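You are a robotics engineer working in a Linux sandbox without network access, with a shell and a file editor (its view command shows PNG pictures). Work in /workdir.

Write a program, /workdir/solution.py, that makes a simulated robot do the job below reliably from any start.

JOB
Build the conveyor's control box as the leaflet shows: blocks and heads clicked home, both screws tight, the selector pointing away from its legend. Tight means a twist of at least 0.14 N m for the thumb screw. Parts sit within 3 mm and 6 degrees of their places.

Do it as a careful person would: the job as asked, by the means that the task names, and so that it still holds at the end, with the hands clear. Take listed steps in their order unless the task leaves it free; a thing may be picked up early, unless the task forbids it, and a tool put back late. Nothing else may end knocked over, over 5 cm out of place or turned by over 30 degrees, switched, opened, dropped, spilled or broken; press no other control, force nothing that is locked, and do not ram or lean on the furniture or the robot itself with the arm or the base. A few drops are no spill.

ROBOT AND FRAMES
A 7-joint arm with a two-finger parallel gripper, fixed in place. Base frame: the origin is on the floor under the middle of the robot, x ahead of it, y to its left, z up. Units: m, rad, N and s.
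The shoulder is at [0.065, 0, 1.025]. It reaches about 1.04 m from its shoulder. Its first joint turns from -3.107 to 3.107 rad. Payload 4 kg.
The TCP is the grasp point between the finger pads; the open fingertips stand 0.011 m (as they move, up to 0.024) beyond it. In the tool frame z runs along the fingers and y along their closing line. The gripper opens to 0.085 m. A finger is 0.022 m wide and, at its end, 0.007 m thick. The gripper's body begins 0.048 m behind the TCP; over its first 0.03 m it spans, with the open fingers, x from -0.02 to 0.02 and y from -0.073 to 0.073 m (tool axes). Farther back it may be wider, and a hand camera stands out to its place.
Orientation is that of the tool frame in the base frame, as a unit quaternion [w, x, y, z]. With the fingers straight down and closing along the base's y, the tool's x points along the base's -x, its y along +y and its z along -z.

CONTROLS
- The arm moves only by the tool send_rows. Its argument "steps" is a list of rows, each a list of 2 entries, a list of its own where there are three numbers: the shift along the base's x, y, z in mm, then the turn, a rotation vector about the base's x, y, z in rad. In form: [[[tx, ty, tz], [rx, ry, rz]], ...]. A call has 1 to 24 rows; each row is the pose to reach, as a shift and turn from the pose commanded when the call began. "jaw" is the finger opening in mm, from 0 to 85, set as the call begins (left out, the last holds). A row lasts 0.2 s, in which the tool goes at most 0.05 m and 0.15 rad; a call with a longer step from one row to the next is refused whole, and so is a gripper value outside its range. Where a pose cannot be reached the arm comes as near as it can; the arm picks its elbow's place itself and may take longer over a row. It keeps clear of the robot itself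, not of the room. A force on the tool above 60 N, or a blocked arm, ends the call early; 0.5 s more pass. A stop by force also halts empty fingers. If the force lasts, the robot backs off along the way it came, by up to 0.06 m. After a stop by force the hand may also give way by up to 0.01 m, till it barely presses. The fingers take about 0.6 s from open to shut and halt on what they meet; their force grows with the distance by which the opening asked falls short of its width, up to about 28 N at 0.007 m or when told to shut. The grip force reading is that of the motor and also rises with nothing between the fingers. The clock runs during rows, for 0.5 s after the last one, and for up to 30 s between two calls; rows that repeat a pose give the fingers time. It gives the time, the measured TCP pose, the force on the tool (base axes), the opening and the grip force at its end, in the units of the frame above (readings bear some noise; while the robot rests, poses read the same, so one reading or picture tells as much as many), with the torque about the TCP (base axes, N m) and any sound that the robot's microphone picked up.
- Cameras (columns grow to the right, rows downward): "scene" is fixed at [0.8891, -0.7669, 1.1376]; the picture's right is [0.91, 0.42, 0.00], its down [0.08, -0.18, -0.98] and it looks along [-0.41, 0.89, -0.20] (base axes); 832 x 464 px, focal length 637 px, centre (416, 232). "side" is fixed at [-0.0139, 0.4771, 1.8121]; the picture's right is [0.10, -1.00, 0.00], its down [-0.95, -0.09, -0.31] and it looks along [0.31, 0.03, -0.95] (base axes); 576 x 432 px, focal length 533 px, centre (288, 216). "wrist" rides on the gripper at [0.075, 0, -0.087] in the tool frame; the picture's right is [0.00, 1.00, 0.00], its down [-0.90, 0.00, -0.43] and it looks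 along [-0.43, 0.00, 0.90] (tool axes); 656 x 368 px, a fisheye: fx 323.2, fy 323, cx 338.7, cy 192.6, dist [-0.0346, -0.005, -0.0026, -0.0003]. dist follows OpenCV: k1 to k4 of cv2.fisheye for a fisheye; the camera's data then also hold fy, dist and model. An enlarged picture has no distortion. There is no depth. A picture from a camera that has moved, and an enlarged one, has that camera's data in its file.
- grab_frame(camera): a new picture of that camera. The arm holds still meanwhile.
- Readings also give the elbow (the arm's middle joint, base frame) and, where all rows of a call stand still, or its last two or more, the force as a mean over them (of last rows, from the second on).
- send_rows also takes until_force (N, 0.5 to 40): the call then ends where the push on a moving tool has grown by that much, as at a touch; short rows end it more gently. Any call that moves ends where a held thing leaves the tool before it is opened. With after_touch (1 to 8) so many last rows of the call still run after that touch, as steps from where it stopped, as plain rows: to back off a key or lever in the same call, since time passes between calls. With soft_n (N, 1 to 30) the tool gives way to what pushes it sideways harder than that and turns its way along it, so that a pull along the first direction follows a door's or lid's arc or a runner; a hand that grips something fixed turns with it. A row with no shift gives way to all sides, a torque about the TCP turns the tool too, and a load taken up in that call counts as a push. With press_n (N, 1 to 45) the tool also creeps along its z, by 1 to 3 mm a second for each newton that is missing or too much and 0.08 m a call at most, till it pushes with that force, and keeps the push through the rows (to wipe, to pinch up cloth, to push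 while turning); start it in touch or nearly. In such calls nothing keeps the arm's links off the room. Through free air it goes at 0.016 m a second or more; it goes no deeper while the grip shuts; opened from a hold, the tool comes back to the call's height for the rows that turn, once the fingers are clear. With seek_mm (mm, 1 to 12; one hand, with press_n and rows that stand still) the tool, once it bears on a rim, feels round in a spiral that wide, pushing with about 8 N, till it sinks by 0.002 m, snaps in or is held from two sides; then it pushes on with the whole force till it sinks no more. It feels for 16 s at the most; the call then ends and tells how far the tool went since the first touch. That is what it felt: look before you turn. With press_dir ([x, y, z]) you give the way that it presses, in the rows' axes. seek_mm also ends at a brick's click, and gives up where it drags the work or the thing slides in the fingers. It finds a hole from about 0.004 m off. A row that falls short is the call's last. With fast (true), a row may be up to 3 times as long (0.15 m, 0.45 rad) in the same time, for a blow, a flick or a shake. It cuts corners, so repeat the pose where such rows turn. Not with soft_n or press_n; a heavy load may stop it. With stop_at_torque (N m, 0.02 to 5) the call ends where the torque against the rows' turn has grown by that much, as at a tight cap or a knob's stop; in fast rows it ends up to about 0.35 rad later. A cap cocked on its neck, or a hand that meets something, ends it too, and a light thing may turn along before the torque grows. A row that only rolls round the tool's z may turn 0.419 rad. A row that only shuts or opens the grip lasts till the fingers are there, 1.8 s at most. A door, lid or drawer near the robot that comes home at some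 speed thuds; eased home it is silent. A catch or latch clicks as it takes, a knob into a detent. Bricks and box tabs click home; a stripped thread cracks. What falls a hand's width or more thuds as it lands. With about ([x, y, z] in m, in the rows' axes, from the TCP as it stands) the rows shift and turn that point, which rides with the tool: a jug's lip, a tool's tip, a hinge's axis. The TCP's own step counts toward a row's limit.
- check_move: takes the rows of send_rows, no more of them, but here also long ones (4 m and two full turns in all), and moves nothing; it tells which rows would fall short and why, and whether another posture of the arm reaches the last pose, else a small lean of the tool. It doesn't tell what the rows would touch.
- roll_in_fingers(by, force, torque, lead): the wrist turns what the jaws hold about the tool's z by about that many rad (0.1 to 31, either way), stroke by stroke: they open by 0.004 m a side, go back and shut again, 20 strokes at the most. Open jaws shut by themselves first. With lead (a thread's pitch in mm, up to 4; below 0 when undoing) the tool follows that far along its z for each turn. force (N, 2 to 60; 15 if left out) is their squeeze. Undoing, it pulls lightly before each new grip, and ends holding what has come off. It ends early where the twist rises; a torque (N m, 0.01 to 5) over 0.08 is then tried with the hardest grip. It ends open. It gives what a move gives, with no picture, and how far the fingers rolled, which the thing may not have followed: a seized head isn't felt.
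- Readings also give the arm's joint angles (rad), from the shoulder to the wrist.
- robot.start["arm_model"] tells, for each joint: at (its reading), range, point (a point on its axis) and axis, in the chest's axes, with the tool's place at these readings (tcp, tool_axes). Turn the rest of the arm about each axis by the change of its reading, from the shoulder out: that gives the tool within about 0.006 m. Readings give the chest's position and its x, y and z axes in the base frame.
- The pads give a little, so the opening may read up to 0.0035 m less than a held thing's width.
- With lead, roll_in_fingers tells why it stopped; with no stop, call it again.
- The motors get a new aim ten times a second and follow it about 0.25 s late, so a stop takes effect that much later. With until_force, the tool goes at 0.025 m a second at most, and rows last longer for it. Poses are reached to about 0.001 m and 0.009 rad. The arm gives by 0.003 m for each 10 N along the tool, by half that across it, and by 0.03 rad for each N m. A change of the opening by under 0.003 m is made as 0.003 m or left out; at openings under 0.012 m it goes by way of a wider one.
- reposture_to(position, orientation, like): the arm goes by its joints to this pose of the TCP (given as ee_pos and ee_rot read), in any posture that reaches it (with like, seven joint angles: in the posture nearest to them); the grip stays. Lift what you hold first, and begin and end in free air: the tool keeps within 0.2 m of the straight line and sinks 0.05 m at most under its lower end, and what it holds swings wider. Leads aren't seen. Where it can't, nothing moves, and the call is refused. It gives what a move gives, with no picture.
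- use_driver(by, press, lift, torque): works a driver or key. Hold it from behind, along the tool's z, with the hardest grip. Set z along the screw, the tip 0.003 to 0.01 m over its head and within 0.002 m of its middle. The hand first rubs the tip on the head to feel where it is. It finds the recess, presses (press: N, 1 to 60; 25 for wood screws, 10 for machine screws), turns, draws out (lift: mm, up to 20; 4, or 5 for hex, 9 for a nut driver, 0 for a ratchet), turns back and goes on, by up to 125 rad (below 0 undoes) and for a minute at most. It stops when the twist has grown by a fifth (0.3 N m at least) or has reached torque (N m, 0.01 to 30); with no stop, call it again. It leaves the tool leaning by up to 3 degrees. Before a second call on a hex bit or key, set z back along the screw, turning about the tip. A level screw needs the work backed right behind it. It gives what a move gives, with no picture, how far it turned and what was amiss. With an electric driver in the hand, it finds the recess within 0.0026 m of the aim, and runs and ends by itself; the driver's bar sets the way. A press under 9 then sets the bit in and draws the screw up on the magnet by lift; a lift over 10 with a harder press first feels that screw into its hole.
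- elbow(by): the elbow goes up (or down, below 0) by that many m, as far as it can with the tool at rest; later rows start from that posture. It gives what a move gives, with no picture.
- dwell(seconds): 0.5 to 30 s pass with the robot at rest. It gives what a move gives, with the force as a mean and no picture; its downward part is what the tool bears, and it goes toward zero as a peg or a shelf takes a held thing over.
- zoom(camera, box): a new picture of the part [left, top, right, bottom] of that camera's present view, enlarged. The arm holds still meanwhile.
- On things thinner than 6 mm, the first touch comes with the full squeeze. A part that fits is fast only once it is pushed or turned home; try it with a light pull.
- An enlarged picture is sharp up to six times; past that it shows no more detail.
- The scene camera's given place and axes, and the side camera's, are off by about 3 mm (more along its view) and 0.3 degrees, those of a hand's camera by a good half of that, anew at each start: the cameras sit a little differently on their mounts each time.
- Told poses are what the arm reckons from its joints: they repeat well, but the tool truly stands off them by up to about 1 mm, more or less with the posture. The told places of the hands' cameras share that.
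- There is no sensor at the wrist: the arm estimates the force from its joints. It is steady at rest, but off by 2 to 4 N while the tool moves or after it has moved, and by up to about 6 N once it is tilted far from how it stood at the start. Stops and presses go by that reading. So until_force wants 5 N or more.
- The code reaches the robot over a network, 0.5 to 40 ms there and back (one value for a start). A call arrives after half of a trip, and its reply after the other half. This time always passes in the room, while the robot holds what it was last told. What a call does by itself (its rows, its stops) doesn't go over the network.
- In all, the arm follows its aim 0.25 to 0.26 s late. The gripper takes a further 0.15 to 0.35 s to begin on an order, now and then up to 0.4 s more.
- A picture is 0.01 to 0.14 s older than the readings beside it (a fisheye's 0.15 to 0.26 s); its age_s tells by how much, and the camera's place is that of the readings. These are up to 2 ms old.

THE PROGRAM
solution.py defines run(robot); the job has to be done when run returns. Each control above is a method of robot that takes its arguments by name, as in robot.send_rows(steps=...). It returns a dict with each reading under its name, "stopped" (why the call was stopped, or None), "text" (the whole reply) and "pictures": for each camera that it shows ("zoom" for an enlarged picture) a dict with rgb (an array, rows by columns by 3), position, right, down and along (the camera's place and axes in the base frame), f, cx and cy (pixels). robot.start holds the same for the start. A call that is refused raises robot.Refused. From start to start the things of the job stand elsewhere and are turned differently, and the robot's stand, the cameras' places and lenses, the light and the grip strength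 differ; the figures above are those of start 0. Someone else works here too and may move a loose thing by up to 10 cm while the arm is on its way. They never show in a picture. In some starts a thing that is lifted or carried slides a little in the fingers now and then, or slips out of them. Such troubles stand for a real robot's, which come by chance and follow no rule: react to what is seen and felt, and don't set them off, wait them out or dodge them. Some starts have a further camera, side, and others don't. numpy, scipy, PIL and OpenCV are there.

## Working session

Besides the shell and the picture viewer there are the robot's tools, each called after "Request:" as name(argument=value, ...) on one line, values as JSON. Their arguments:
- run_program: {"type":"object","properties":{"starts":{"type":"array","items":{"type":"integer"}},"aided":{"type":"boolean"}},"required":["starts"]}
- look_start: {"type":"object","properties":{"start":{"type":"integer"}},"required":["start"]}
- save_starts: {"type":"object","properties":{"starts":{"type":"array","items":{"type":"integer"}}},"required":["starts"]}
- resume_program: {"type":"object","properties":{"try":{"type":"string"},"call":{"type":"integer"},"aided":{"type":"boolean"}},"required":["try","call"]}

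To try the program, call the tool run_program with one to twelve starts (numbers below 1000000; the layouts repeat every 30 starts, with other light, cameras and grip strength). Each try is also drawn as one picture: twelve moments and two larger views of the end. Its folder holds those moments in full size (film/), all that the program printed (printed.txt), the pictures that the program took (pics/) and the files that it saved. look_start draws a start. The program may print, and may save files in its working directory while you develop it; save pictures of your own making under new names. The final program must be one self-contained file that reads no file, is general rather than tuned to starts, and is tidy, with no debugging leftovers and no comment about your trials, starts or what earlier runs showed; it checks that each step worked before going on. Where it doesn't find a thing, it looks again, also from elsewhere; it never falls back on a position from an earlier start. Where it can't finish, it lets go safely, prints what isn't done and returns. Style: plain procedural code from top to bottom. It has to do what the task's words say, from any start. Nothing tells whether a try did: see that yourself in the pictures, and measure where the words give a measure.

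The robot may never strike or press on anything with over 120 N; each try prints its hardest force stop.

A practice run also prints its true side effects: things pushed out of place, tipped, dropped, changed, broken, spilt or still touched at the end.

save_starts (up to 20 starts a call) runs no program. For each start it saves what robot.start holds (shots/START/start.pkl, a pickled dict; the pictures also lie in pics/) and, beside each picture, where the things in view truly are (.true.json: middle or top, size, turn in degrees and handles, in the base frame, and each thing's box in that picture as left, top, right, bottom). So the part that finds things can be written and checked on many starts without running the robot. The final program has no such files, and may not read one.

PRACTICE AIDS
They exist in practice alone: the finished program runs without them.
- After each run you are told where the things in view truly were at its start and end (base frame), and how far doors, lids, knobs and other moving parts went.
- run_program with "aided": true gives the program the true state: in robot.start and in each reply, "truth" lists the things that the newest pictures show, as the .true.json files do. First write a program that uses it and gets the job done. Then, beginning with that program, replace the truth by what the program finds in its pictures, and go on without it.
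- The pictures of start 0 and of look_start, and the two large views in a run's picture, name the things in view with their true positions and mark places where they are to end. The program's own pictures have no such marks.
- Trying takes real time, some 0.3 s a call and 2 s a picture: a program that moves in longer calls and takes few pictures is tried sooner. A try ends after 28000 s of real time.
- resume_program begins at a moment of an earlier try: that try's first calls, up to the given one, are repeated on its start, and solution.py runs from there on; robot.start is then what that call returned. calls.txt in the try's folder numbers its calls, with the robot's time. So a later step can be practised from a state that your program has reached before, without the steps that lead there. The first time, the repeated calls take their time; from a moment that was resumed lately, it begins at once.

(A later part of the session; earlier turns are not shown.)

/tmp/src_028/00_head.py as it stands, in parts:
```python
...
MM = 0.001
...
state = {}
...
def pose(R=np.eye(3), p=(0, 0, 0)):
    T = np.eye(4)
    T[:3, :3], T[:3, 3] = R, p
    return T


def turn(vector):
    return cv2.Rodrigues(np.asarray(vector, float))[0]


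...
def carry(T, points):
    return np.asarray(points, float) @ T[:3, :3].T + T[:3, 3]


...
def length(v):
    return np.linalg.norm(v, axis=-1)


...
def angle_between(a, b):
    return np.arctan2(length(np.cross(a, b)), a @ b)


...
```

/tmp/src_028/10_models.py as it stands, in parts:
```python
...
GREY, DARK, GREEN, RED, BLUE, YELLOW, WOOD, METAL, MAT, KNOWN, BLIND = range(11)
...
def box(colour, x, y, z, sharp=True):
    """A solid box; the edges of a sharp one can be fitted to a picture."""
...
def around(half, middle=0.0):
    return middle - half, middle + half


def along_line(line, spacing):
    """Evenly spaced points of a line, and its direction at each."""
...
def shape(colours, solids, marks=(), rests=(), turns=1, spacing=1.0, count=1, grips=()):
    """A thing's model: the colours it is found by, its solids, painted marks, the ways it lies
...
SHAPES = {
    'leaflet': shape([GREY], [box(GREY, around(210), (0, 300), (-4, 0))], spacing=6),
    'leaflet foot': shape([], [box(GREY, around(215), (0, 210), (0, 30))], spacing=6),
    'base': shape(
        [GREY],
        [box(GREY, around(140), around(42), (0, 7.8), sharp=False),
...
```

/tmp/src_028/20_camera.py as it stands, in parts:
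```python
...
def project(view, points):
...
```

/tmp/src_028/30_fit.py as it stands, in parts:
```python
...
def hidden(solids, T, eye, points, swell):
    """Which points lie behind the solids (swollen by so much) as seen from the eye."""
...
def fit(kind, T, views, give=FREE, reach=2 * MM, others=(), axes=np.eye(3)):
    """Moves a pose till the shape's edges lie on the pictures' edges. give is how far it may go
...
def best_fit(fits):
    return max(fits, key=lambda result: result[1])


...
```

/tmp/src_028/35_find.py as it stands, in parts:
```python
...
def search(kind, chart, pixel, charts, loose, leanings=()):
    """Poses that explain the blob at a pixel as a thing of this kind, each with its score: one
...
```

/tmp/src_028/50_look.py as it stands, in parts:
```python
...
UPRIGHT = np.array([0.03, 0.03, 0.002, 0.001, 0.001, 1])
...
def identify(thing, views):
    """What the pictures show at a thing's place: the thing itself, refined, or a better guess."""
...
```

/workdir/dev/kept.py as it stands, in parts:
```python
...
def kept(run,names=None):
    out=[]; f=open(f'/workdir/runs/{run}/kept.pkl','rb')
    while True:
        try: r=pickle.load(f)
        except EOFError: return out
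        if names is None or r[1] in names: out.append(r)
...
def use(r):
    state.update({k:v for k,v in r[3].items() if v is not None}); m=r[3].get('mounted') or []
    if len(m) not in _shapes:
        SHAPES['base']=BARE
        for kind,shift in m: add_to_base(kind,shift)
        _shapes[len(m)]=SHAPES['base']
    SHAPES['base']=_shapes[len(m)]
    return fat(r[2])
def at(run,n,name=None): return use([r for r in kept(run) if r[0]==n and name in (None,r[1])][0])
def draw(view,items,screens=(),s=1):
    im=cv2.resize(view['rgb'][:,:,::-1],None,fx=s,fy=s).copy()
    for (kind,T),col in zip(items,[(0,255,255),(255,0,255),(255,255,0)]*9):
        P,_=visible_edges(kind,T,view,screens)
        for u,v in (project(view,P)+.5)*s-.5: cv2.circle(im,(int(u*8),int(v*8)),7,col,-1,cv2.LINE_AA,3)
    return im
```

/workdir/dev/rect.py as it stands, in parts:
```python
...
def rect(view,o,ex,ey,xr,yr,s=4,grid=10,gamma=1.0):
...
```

View /tmp/a.png

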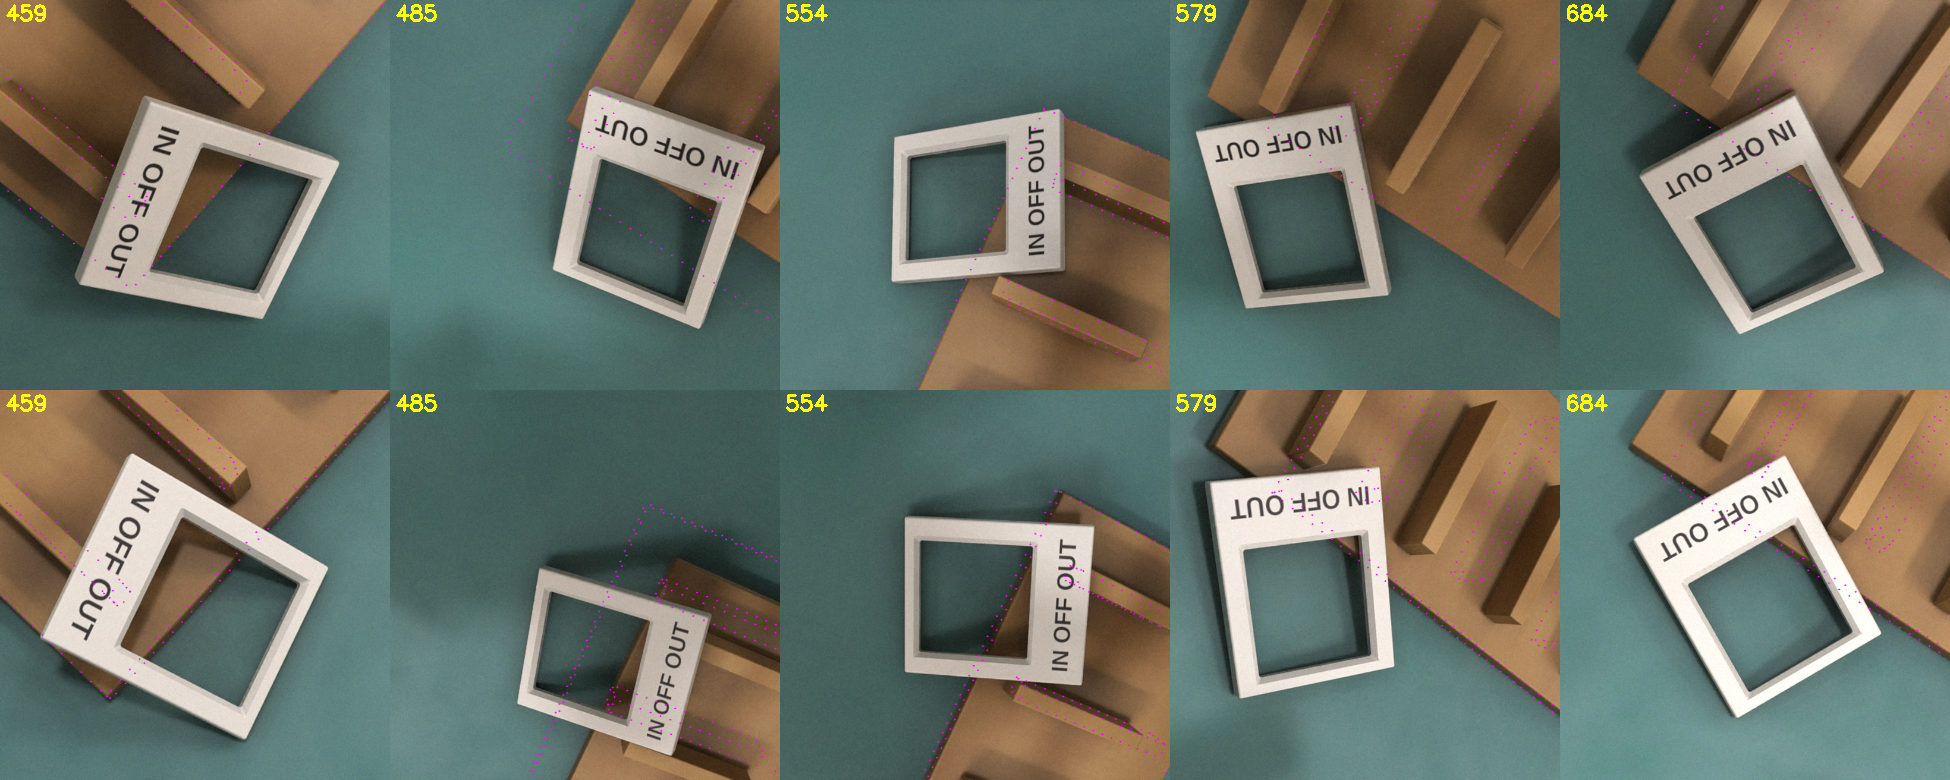

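```bash
cd /workdir; export OPENBLAS_NUM_THREADS=1; cat > /tmp/t13.py <<'E'
exec(open('/workdir/dev/kept.py').read())
import sys
def desc(T): return '%s yaw %.1f tilt %.0f' % ((T[:3, 3] * 1000).round(1), np.degrees(np.arctan2(T[1, 0], T[0, 0])), np.degrees(angle_between(Z, T[:3, 2])))
run=sys.argv[1]; ims=[]
def drawl(view,kind,T,screens):
    im=view['rgb'][:,:,::-1].copy()
    for line in SHAPES[kind]['lines']:
        P=carry(T,along_line(line,0.5*MM)[0])
        P=P[~hidden(SHAPES[kind]['solids'],T,view['camera'][:3,3],P,-0.3*MM)] if 0 else P
        for u,v in project(view,P):
            if abs(u)<2000 and abs(v)<2000: cv2.circle(im,(int(u),int(v)),1,(255,0,255),-1)
    return im
for n in sys.argv[2:]:
    views,thing,others=at(run,int(n),'inspect')
    rack=[o for o in others if o['kind']=='slotted rack'][0]
    state['things']=[thing]+others
    r=identify(thing,views); screens=[(SHAPES[r['kind']]['solids'],r['T'])]
    t=time.time()
    fits=[fit('slotted rack',rack['T']@pose(p=np.r_[s,0]*MM),views,UPRIGHT,3*MM,screens) for s in product((-18,-12,-6,0,6,12,18),(-12,-6,0,6,12))]
    T,s=best_fit(fits)
    print(n,desc(rack['T']),'->',desc(T),round(s,2),'near',desc(fits[17][0]),round(fits[17][1],2),'%.1f s'%(time.time()-t))
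    ims.append(np.vstack([cv2.resize(drawl(v,'slotted rack',T,screens),(390,390)) for v in views]))
cv2.imwrite('/tmp/a.png',np.hstack(ims))
E
python3 /tmp/t13.py 028_start109 459 485 507 554 579 628 654 684
```

```text
identify white plate [218.  659.5 748.6] yaw 152.2 tilt 28 0.9
459 [297.2 635.1 741. ] yaw -45.2 tilt 0 -> [296.9 635.1 740.3] yaw -45.1 tilt 0 0.69 near [296.9 635.1 740.3] yaw -45.1 tilt 0 0.69 3.1 s
identify white plate [226.6 656.2 755.7] yaw 56.6 tilt 180 0.0
   searched 13 white plate [233.1 654.1 747.7] yaw 146.3 tilt 23 0.85 1229
485 [297.2 635.1 741. ] yaw -45.2 tilt 0 -> [312.4 635.5 740.8] yaw -46.3 tilt 0 0.63 near [298.7 634.8 740.7] yaw -44.2 tilt 0 0.19 3.7 s
identify white plate [230.8 652.8 749.4] yaw 148.2 tilt 9 0.6
   searched 13 white plate [231.3 653.6 747.4] yaw 148.3 tilt 22 0.85 1184
507 [297.2 635.1 741. ] yaw -45.2 tilt 0 -> [311.  636.8 740.4] yaw -46.4 tilt 0 0.67 near [298.3 633.4 741.3] yaw -45.6 tilt 0 0.2 4.2 s
identify white plate [236.4 661.1 747.6] yaw 155.6 tilt 22 0.87
554 [313.  640.7 740.2] yaw 131.9 tilt 0 -> [313.3 641.2 740.8] yaw 131.9 tilt 0 0.63 near [313.3 641.2 740.8] yaw 131.9 tilt 0 0.63 3.6 s
identify white plate [231.9 666.  753.1] yaw -115.8 tilt 180 0.0
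   searched 13 white plate [220.7 666.6 743.7] yaw 173.0 tilt 6 0.86 1083
579 [313.  640.7 740.2] yaw 131.9 tilt 0 -> [301.2 653.6 740.7] yaw 132.5 tilt 0 0.56 near [313.4 640.3 740.8] yaw 132.6 tilt 0 0.36 4.8 s
identify white plate [217.8 639.5 743.3] yaw 174.4 tilt 6 0.88
628 [299.6 631.5 740. ] yaw -45.9 tilt 0 -> [300.1 631.9 740.5] yaw -45.9 tilt 0 0.58 near [300.1 631.9 740.5] yaw -45.9 tilt 0 0.58 3.8 s
identify white plate [215.9 638.6 742.1] yaw 179.8 tilt 0 0.0
   searched 13 white plate [234.3 639.2 743.5] yaw -175.9 tilt 7 0.85 1132
654 [299.6 631.5 740. ] yaw -45.9 tilt 0 -> [309.4 633.1 740.2] yaw -46.3 tilt 0 0.51 near [300.6 632.8 740.2] yaw -43.2 tilt 0 0.21 2.6 s
identify white plate [220.7 643.3 743.6] yaw -165.7 tilt 7 0.86
684 [299.6 631.5 740. ] yaw -45.9 tilt 0 -> [293.3 636.9 740. ] yaw -47.3 tilt 0 0.55 near [298.4 631.5 739.9] yaw -47.2 tilt 0 0.36 2.7 s
```

View /tmp/a.png

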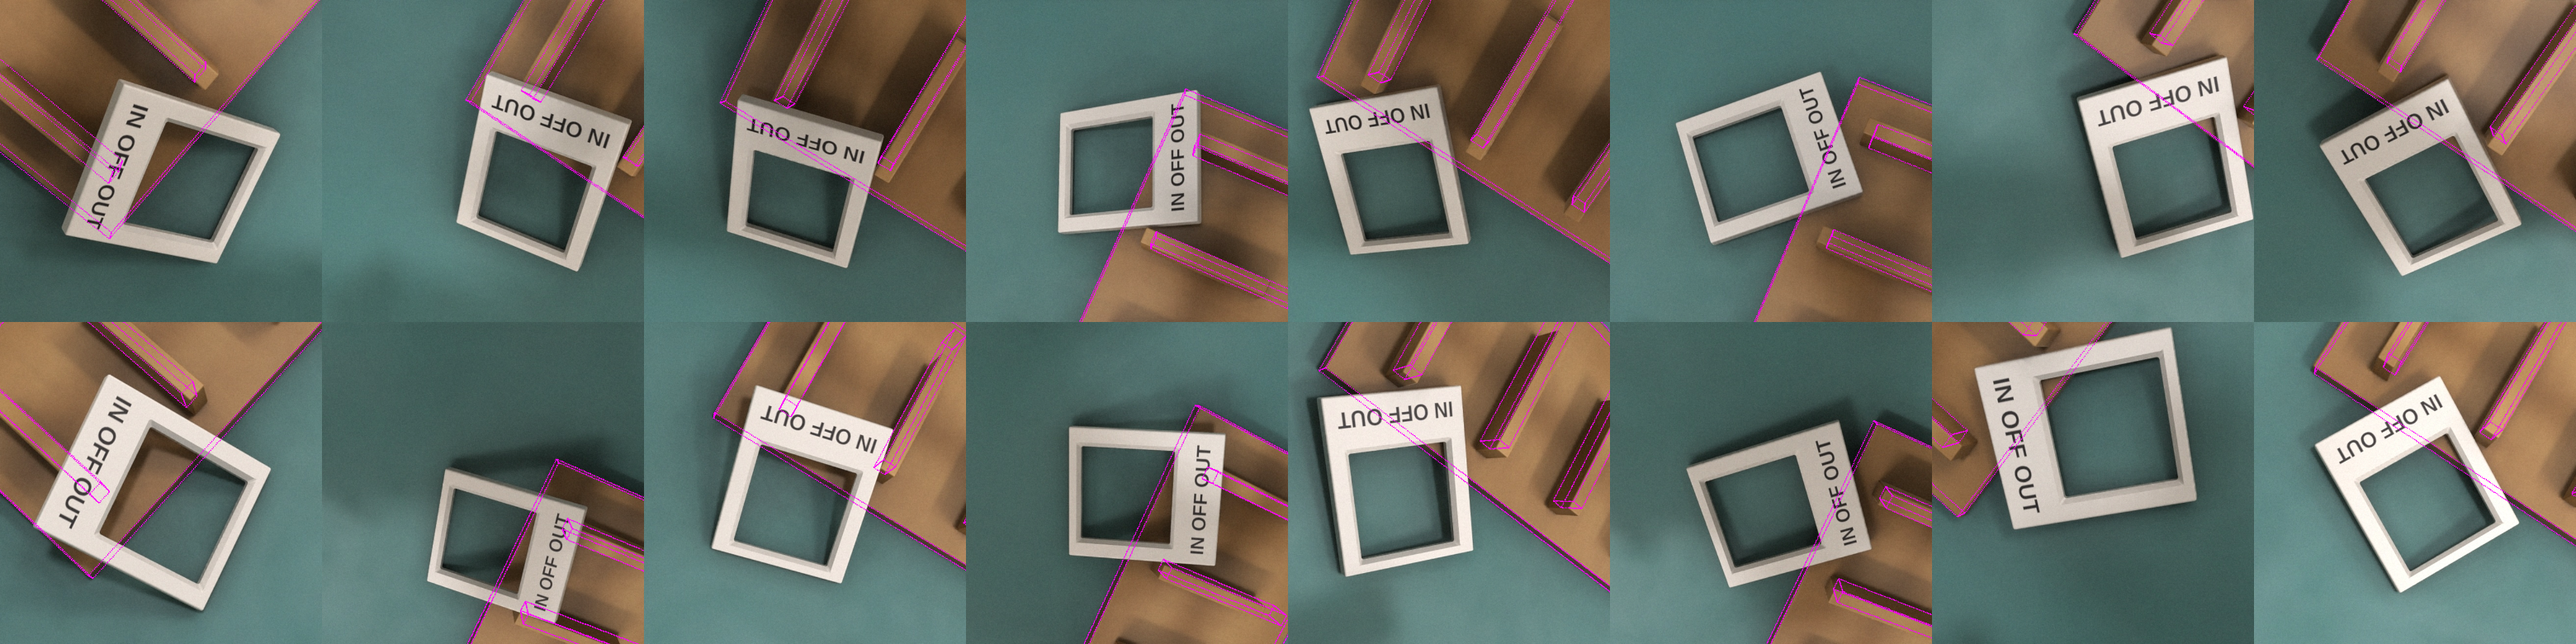

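```bash
cd /workdir; export OPENBLAS_NUM_THREADS=1; cat > /tmp/t14.py <<'E'
exec(open('/workdir/dev/kept.py').read())
def note(*a): pass
data=[]
for n,p,yaw in ((459,(296.9,635.1),-45.1),(507,(311,636.8),-46.4),(554,(313.3,641.2),131.9),(579,(301.2,653.6),132.5),(628,(300.1,631.9),-45.9),(684,(293.3,636.9),-47.3)):
    views,thing,others=at('028_start109',n,'inspect'); state['things']=[thing]+others
    r=identify(thing,views)
    data.append([views,pose(turn(Z*np.radians(yaw)),np.r_[np.array(p)*MM,state['z']]),[(SHAPES[r['kind']]['solids'],r['T'])]])
print(state['z'])
def make(P):
    SHAPES['slotted rack']=shape([WOOD],[box(WOOD,around(P['L']),around(P['W']),(0,P['H']))]+[box(WOOD,around(P['t'],x),around(P['l']),(P['H'],P['h'])) for x in np.linspace(-P['x'],P['x'],6)],turns=2,spacing=1)
def val(P):
    make(P)
    return np.mean([fit('slotted rack',T,v,UPRIGHT*(1,1,0.1,1,1,1),1*MM,s)[1] for v,T,s in data])
P=dict(L=100,W=34,H=5,t=2,l=23,h=15,x=82.5)
for it in range(2):
  for k,ds in (('h',(-1,0,1,2,3,4)),('l',(-1,0,1,2,3,4)),('H',(-1,0,1,2)),('x',(-2.5,-1,0,1,2.5)),('t',(-.5,0,.5)),('L',(-2,-1,0,1,2)),('W',(-1,0,1))):
    vs=[val(dict(P,**{k:P[k]+d*(1,.5)[it]})) for d in ds]; P[k]+=ds[int(np.argmax(vs))]*(1,.5)[it]; print(k,np.round(vs,3),P[k],flush=True)
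make(P); ims=[]
for v,T,s in data[:5]:
    T=fit('slotted rack',T,v,UPRIGHT*(1,1,0.1,1,1,1),1*MM,s)[0]
    ims.append(np.vstack([cv2.resize(draw(w,[('slotted rack',T)],s),(390,390)) for w in v]))
cv2.imwrite('/tmp/a.png',np.hstack(ims))
E
python3 /tmp/t14.py; grep -o '"name": "[^"]*rack[^}]*' shots/0/pics/*wrist.true.json shots/0/pics/*scene.true.json | head -3; sed -n "/'drilled rack'/,+6p" src/10_models.py
```

```text
0.7402124633429886
h [0.574 0.608 0.628 0.626 0.615 0.598] 16
l [0.625 0.628 0.631 0.637 0.669 0.644] 26
H [0.623 0.669 0.603 0.535] 5
x [0.5   0.567 0.669 0.607 0.543] 82.5
t [0.55  0.669 0.631] 2
L [0.593 0.603 0.669 0.612 0.602] 100
W [0.576 0.669 0.567] 34
h [0.656 0.669 0.666 0.654 0.645 0.635] 16.0
l [0.641 0.669 0.646 0.644 0.641 0.635] 26.0
H [0.659 0.669 0.647 0.603] 5.0
x [0.548 0.607 0.669 0.65  0.593] 82.5
t [0.616 0.669 0.628] 2.0
L [0.603 0.62  0.669 0.618 0.612] 100.0
W [0.645 0.669 0.642] 34.0
    'drilled rack': shape(
        [WOOD], [box(WOOD, around(122), around(28), (0, 20))], turns=2, spacing=3),
    'slotted rack': shape(
        [WOOD], [box(WOOD, around(100), around(34), (0, 5))]
        + [box(WOOD, around(2, x), around(23), (5, 15)) for x in np.linspace(-82.5, 82.5, 6)],
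        turns=2, spacing=3),
}
```

View /tmp/a.png

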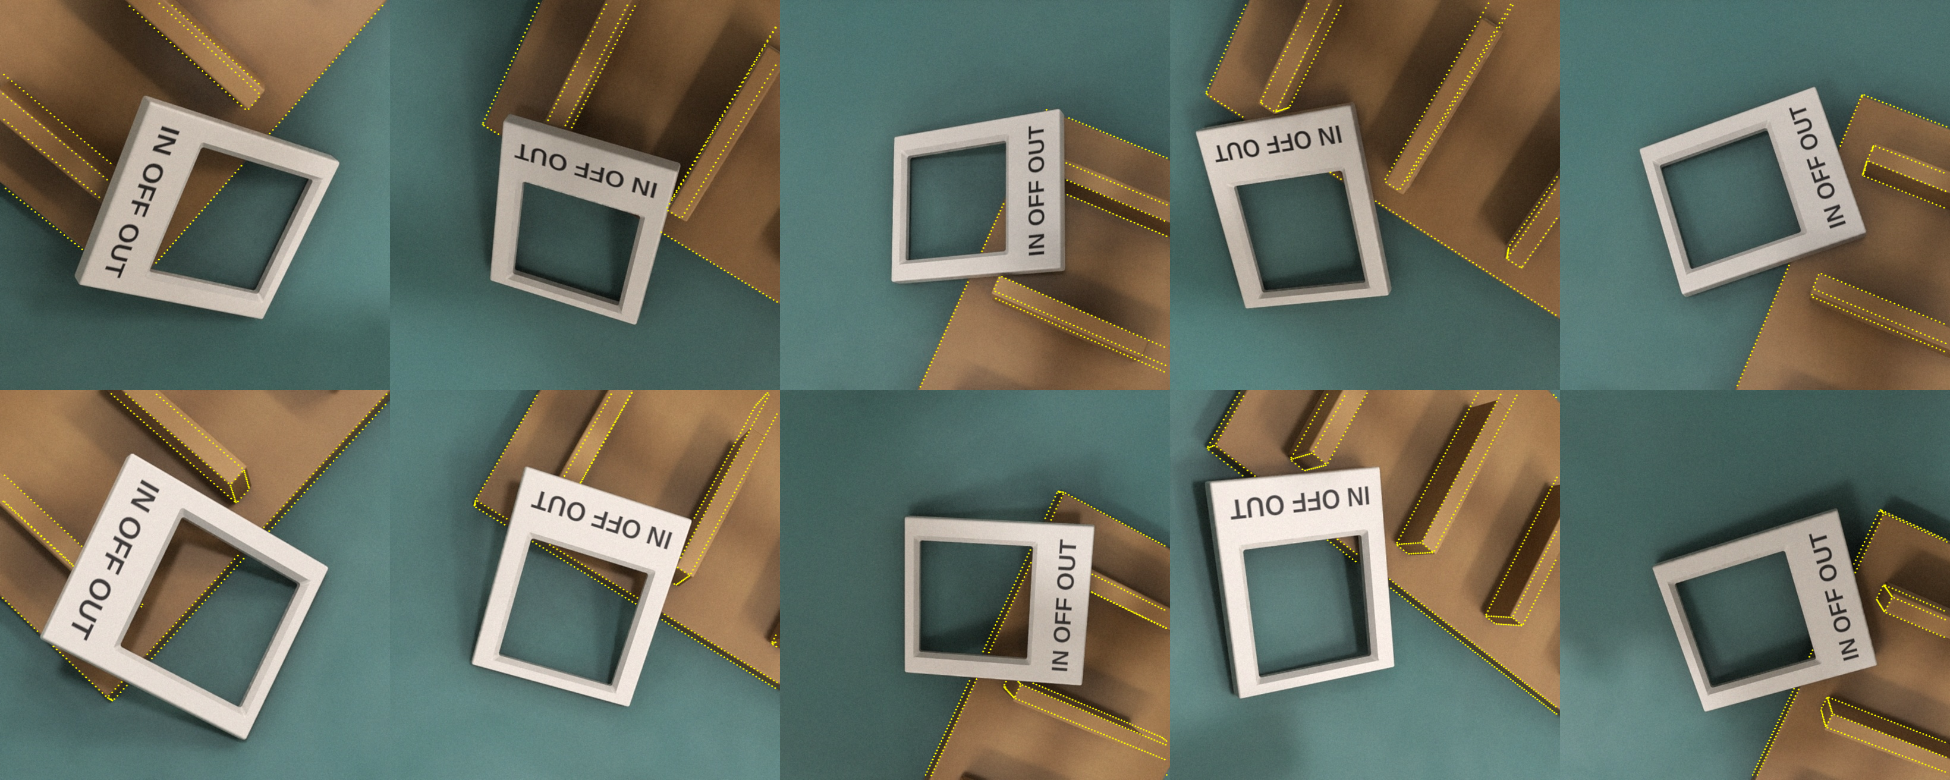

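```bash
cd /workdir; export OPENBLAS_NUM_THREADS=1; cat > /tmp/t15.py <<'E'
exec(open('/workdir/dev/kept.py').read())
import re
ims=[]
for run in ('028_start109','028_start110','028_start104'):
    rec=kept(run,['survey'])[-1]; views=use(rec)
    line=[l for l in open(f'runs/{run}/log.txt') if ' survey ' in l][-1]
    m=re.search(r"'slotted rack', '\[\s*([-\d.]+)\s+([-\d.]+)\s+([-\d.]+)\s*\] yaw ([-\d.]+)",line); x,y,z,yaw=map(float,m.groups())
    T=pose(turn(Z*np.radians(yaw)),np.array([x,y,740.3])*MM)
    vs=sorted(views,key=lambda v:length(v['camera'][:2,3]-T[:2,3]))[:2]
    ims.append(np.hstack([rect(v,carry(T,Z*16*MM),T[:3,0],T[:3,1],(-115,115),(-50,50),s=4) for v in vs]))
cv2.imwrite('/tmp/a.png',np.vstack(ims))
E
python3 /tmp/t15.py
```

```text
(no output)
```

View /tmp/a.png

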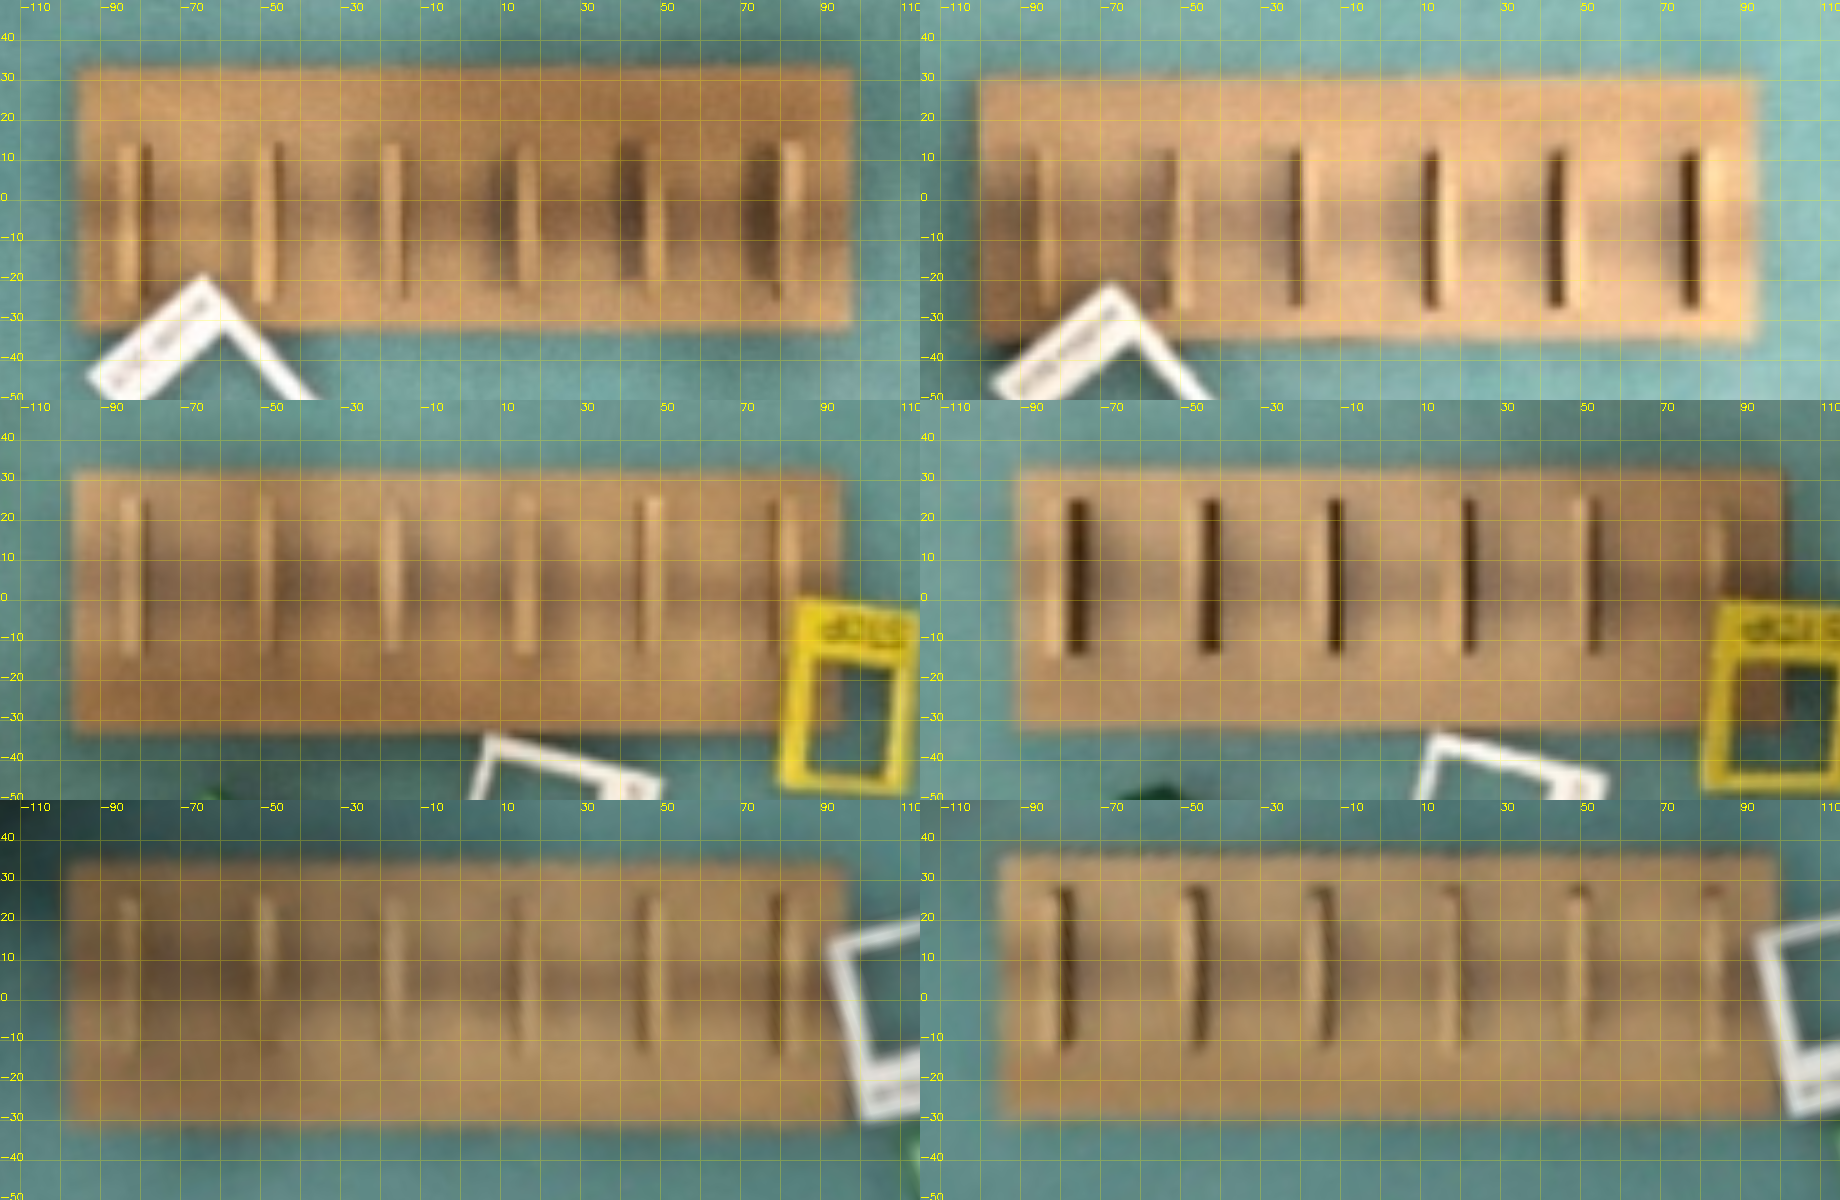

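```bash
cd /workdir; sed -n '/^33[7-9] \|^34[0-2] /p' runs/028_start104/trace.txt | cut -c1-200; echo; sed -n '/^33[1-9] \|^340 /p' runs/028_start111/trace.txt | cut -c1-200; grep -h "Trying again" runs/02[0-8]*/printed.txt | sort | uniq -c | sort -rn | head -30; sed -n "/'screw'/,+5p" src/10_models.py | head -12; sed -n '/^def tip_depth/,/^def add_to/p' src/10_models.py | head -50; grep -n "def hand_solids" -A16 src/*.py | cut -d- -f3- | head -30
```

```text
337 send_rows 16 {'jaw': 32.199999999999996} [0.7425, -0.1046, 0.8267] [0.6, 0.7, -1.1] 0.0323 [-0.07, 1.14, 0.307, 0.651, -0.283, 1.374, -0.005] [] None
338 zoom 0 {'camera': 'wrist', 'box': [280, 130, 400, 250]} None None None None [] None
339 send_rows 3 {} [0.7426, -0.1047, 0.8118] [1.4, 0.8, 0.3] 0.0323 [-0.068, 1.154, 0.304, 0.67, -0.283, 1.342, -0.002] [] None
340 send_rows 5 {'until_force': 10} [0.7421, -0.1045, 0.7818] [1.0, -1.3, -0.6] 0.0323 [-0.066, 1.183, 0.297, 0.703, -0.286, 1.279, 0.003] [] None
341 send_rows 2 {'jaw': 0.0} [0.7422, -0.1046, 0.7818] [0.6, 1.1, -0.9] 0.0 [-0.07, 1.192, 0.297, 0.681, -0.286, 1.3, 0.0] [] None
342 send_rows 2 {} [0.7422, -0.1046, 0.7818] [0.7, 1.2, -1.2] 0.0 [-0.07, 1.192, 0.297, 0.681, -0.286, 1.3, 0.0] [] None

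331 send_rows 17 {'jaw': 32.199999999999996} [0.5638, -0.1189, 0.8264] [-1.9, -0.6, 0.7] 0.0319 [-0.44, 0.759, -0.347, 1.541, 0.307, 0.897, -0.288] [] None
332 zoom 0 {'camera': 'wrist', 'box': [278, 131, 398, 251]} None None None None [] None
333 send_rows 3 {} [0.5641, -0.1186, 0.8117] [-0.3, 0.5, 0.6] 0.0319 [-0.435, 0.782, -0.34, 1.552, 0.316, 0.864, -0.288] [] None
334 send_rows 5 {'until_force': 10} [0.5636, -0.1193, 0.782] [-0.2, 0.4, 1.2] 0.0319 [-0.424, 0.829, -0.318, 1.573, 0.332, 0.796, -0.298] [] None
335 send_rows 2 {} [0.5637, -0.1192, 0.7821] [-0.1, 0.2, 1.1] 0.0319 [-0.424, 0.829, -0.319, 1.573, 0.332, 0.796, -0.298] [] None
336 send_rows 2 {} [0.5645, -0.1186, 0.7819] [0.5, 0.0, 0.6] 0.0319 [-0.422, 0.829, -0.318, 1.571, 0.332, 0.798, -0.3] [] None
337 send_rows 2 {} [0.5632, -0.1185, 0.7818] [0.4, 0.2, 0.4] 0.0319 [-0.428, 0.827, -0.319, 1.578, 0.326, 0.787, -0.3] [] None
338 send_rows 2 {} [0.5632, -0.1185, 0.7819] [0.5, 0.0, 0.5] 0.0319 [-0.428, 0.827, -0.319, 1.578, 0.326, 0.789, -0.3] [] None
339 send_rows 2 {'jaw': 0.0} [0.5632, -0.1185, 0.7819] [0.1, 0.1, 0.2] 0.0 [-0.428, 0.827, -0.319, 1.578, 0.326, 0.789, -0.3] [] None
340 send_rows 2 {} [0.5632, -0.1185, 0.7819] [0.3, 0.1, 0.5] 0.0 [-0.428, 0.827, -0.319, 1.578, 0.326, 0.789, -0.3] [] None
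     50 Trying again: dropped on purpose
     14 Trying again: no cover is to be seen
     13 Trying again: the white plate is not in the fingers
      8 Trying again: the yellow plate is not in the fingers
      8 Trying again: the cover does not go on its seat
      8 Trying again: the base is not in the fingers
      5 Trying again: the selector head cannot be grasped
      5 Trying again: the cover has been moved
      4 Trying again: the screw is not in the fingers
      4 Trying again: the mushroom head has been moved
      4 Trying again: stopped in row 5: the held thing left the tool; the commanded pose is now the measured one
      4 Trying again: stopped in row 4: the held thing left the tool; the commanded pose is now the measured one
      4 Trying again: no selector head is to be seen
      3 Trying again: the arm fell short of its goal
      3 Trying again: stopped in row 7: the held thing left the tool; the commanded pose is now the measured one
      3 Trying again: stopped in row 15: the held thing left the tool; the commanded pose is now the measured one
      2 Trying again: the terminal block is not in the fingers
      2 Trying again: the selector head has been moved
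      2 Trying again: the green plate is not in the fingers
      2 Trying again: the green plate cannot be grasped
      2 Trying again: stopped in row 6: the held thing left the tool; the commanded pose is now the measured one
      2 Trying again: stopped in row 10: the held thing left the tool; the commanded pose is now the measured one
      1 Trying again: the white plate has been moved
      1 Trying again: the screw has been moved
      1 Trying again: the green plate has been moved
      1 Trying again: the button head is not in the fingers
      1 Trying again: the base has been moved
      1 Trying again: stopped in row 9: the held thing left the tool; the commanded pose is now the measured one
      1 Trying again: stopped in row 8: the arm was blocked (arm near the robot's body); the commanded pose is now the measured one
      1 Trying again: stopped in row 3: the held thing left the tool; the commanded pose is now the measured one
    'screw': shape([GREY], [rod(METAL, 2.47, (0, 12)), rod(METAL, 6, (12, 16)),
                            rod(METAL, 9.1, (16, 27.9))],
                   rests=[(0, 90, 0), (0, 180, 0)], turns=0, spacing=0.7, count=2,
                   grips=round_grips(22, 18.2)),
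    'green plate': plate_shape(GREEN),
    'white plate': plate_shape(GREY),
def tip_depth(opening):
    """How far the fingertips stand beyond the TCP at an opening."""
    return np.sqrt(0.05715 ** 2 - (opening / 2 - 0.0053) ** 2) - 0.0325


@lru_cache(64)
def hand_solids(opening):
    """The gripper at an opening, in the tool frame."""
    h, t = opening / 2 / MM, tip_depth(opening) / MM
    finger = [(around(11), (h, h + 7), (t - 37.5, t)),
              (around(7.5), (h + 7, h + 14), (t - 40, t - 6.5)),
              (around(19.5), (max(h - 4, 4), h + 16), (t - 56, t - 38)),
              (around(14), (h + 16, h + 32), (t - 60, t - 42)),
              (around(19.5), (8, 62 + h / 4), (-100, t - 56))]
    solids = [box(DARK, x, side, z, sharp=False)
              for x, y, z in finger for side in (y, (-y[1], -y[0]))]
    return solids + [box(DARK, around(20), around(38), (-100, -48), sharp=False)]


HAND_REST = [rod(DARK, 40, (-160, -95)), rod(DARK, 47, (-360, -160)),
             box(DARK, (-57, -35), around(16), (-122, -80)),
             box(DARK, (40, 100), around(15), (-125, -82)),
             box(DARK, (30, 78), around(46), (-168, -138))]
REST_CORNERS = np.vstack([solid['corners'] for solid in HAND_REST])
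HAND_CORNERS = np.vstack([solid['corners'] for solid in HAND_REST + hand_solids(0.06)])
src/10_models.py:232:def hand_solids(opening):
    """The gripper at an opening, in the tool frame."""
    h, t = opening / 2 / MM, tip_depth(opening) / MM
    finger = [(around(11), (h, h + 7), (t - 37.5, t)),
              (around(7.5), (h + 7, h + 14), (t - 40, t - 6.5)),
              (around(19.5), (max(h - 4, 4), h + 16), (t - 56, t - 38)),
              (around(14), (h + 16, h + 32), (t - 60, t - 42)),
              (around(19.5), (8, 62 + h / 4), (-100, t - 56))]
    solids = [box(DARK, x, side, z, sharp=False)
              for x, y, z in finger for side in (y, (-y[1], -y[0]))]
    return solids + [box(DARK, around(20), around(38), (-100, -48), sharp=False)]


HAND_REST = [rod(DARK, 40, (-160, -95)), rod(DARK, 47, (-360, -160)),
             box(DARK, (-57, -35), around(16), (-122, -80)),
             box(DARK, (40, 100), around(15), (-125, -82)),
             box(DARK, (30, 78), around(46), (-168, -138))]
```

```bash
cd /workdir; for f in $(grep -l "screw has been moved\|screw is not in the fingers" runs/0[12]*/log.txt); do echo "== $f"; grep -v "elbow\|survey\|identify base" $f | grep -B4 -A5 "MISHAP the screw" | grep "identify\|MISHAP\|before\|gripped\|searched" | cut -c1-130; done | head -70; for d in runs/02[68]_*; do echo -n "$(basename $d): "; grep -c "moved" $d/printed.txt | tr '\n' ' '; grep -c "not there" $d/log.txt; done | tr '\n' ';'
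```

```text
== runs/019_start25/log.txt
444 before grip [ 0.16  0.51 -0.  ] 0.75
447 gripped 0.0 20.7 [1.4, -1.4, -0.6] [ 0.44 -0.2   0.16]
447 MISHAP the screw is not in the fingers
461 identify screw [446.1 203.3 742. ] yaw 160.1 tilt 0.0 0.02
461    searched [('white plate', '[398.8 128.6 753.2] yaw 136.1 tilt 37.4', np.float64(0.8), 163), ('selector head', '[395.4 209.8
465 identify white plate [406.6 128.9 746.3] yaw -135.4 tilt 29.4 0.18
465    searched [('white plate', '[379.9 163.5 848.2] yaw 19.0 tilt 54.3', np.float64(0.22), 976), ('screw', '[404.2 119.1 745.4] 
== runs/020_start49/log.txt
256 identify screw [590.7 266.5 741.2] yaw -161.9 tilt 0.0 0.77
258 before grip [-0.07  0.42 -0.  ] 0.06
258 MISHAP the screw has been moved
267 identify screw [590.2 266.9 741.6] yaw -161.9 tilt 0.0 0.05
267    searched [('yellow plate', '[577.8 197.8 748.1] yaw -42.9 tilt 32.7', 0.89, 206), ('yellow plate', '[576.9 197.2 740.9] yaw
271 identify yellow plate [577.3 196.8 744.6] yaw -44.3 tilt 31.9 0.3
271    searched [('yellow plate', '[577.3 196.8 744.6] yaw -44.3 tilt 31.9', 0.0, 51), ('white plate', '[623.2 174.  787.9] yaw -4
== runs/022_start50/log.txt
274 before grip [0.14 0.13 0.  ] 0.77
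278 gripped 0.0 27.1 [1.1, -2.3, 0.5] [-0.15  0.23  0.29]
278 MISHAP the screw is not in the fingers
291 identify screw [506.2 296.6 741.1] yaw -120.7 tilt 0.0 0.06
291    searched [('screw', '[506.2 296.6 741.1] yaw -120.7 tilt 0.0', 0.0, -230)]
321 identify screw [405.1 107.7 739.8] yaw -157.8 tilt 0.0 0.84
== runs/022_start58/log.txt
274 before grip [ 0.09 -0.26 -0.  ] 0.81
279 gripped 0.0 24.2 [1.6, 0.1, 0.0] [-0.05 -0.17  0.2 ]
279 MISHAP the screw is not in the fingers
292 identify screw [450.6 334.7 741.1] yaw -11.8 tilt 0.0 0.02
292    searched [('screw', '[491.  361.6 767.6] yaw -94.7 tilt 153.6', 0.39, 104), ('screw', '[450.6 334.7 741.1] yaw -11.8 tilt 0
296 identify screw [490.6 361.8 769.5] yaw -95.2 tilt 156.5 0.29
296    searched [('screw', '[475.6 359.1 749.7] yaw 28.4 tilt 88.4', 0.56, 250), ('screw', '[475.6 359.1 749.8] yaw 115.3 tilt 88.
== runs/028_start104/log.txt
338 before grip [-0.16 -0.09  0.  ] 0.7
341 gripped 0.0 23.0 [0.6, 1.1, -0.9] [-0.07  0.01 -0.06]
341 MISHAP the screw is not in the fingers
354 identify screw [ 742.4 -105.2  739.6] yaw -0.1 tilt 0.0 0.0
385 identify screw [805.7 -97.7 768.4] yaw 75.2 tilt 179.5 0.75
== runs/028_start111/log.txt
332 before grip [-0.23 -0.18  0.  ] 0.79
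339 gripped 0.0 23.7 [0.1, 0.1, 0.2] [-0.67  0.29 -0.05]
339 MISHAP the screw is not in the fingers
353 identify screw [ 564.1 -118.7  739.7] yaw 14.4 tilt 0.0 0.0
353    searched 19 white plate [600.5 -72.8 778.3] yaw -123.5 tilt 73.3 0.53 102
357 identify white plate [596.7 -69.9 764.5] yaw 58.1 tilt 73.5 0.0
357    searched 19 screw [581.3 -83.8 750.4] yaw 148.7 tilt 90.0 0.59 247
361 identify screw [581.4 -83.7 750.1] yaw 145.2 tilt 89.2 0.61
026_start60: 1 0;026_start61: 0 0;026_start62: 0 0;026_start63: 1 1;026_start64: 0 0;026_start65: 0 0;026_start67: 0 0;026_start68: 0 0;026_start69: 0 2;026_start70: 0 0;026_start71: 0 0;026_start73: 2 1;028_start102: 1 1;028_start104: 0 1;028_start105: 0 1;028_start106: 0 0;028_start107: 0 0;028_start108: 0 1;028_start109: 0 0;028_start110: 0 0;028_start111: 0 0;028_start115: 0 0;028_start116: 1 0;028_start96: 0 0;
```

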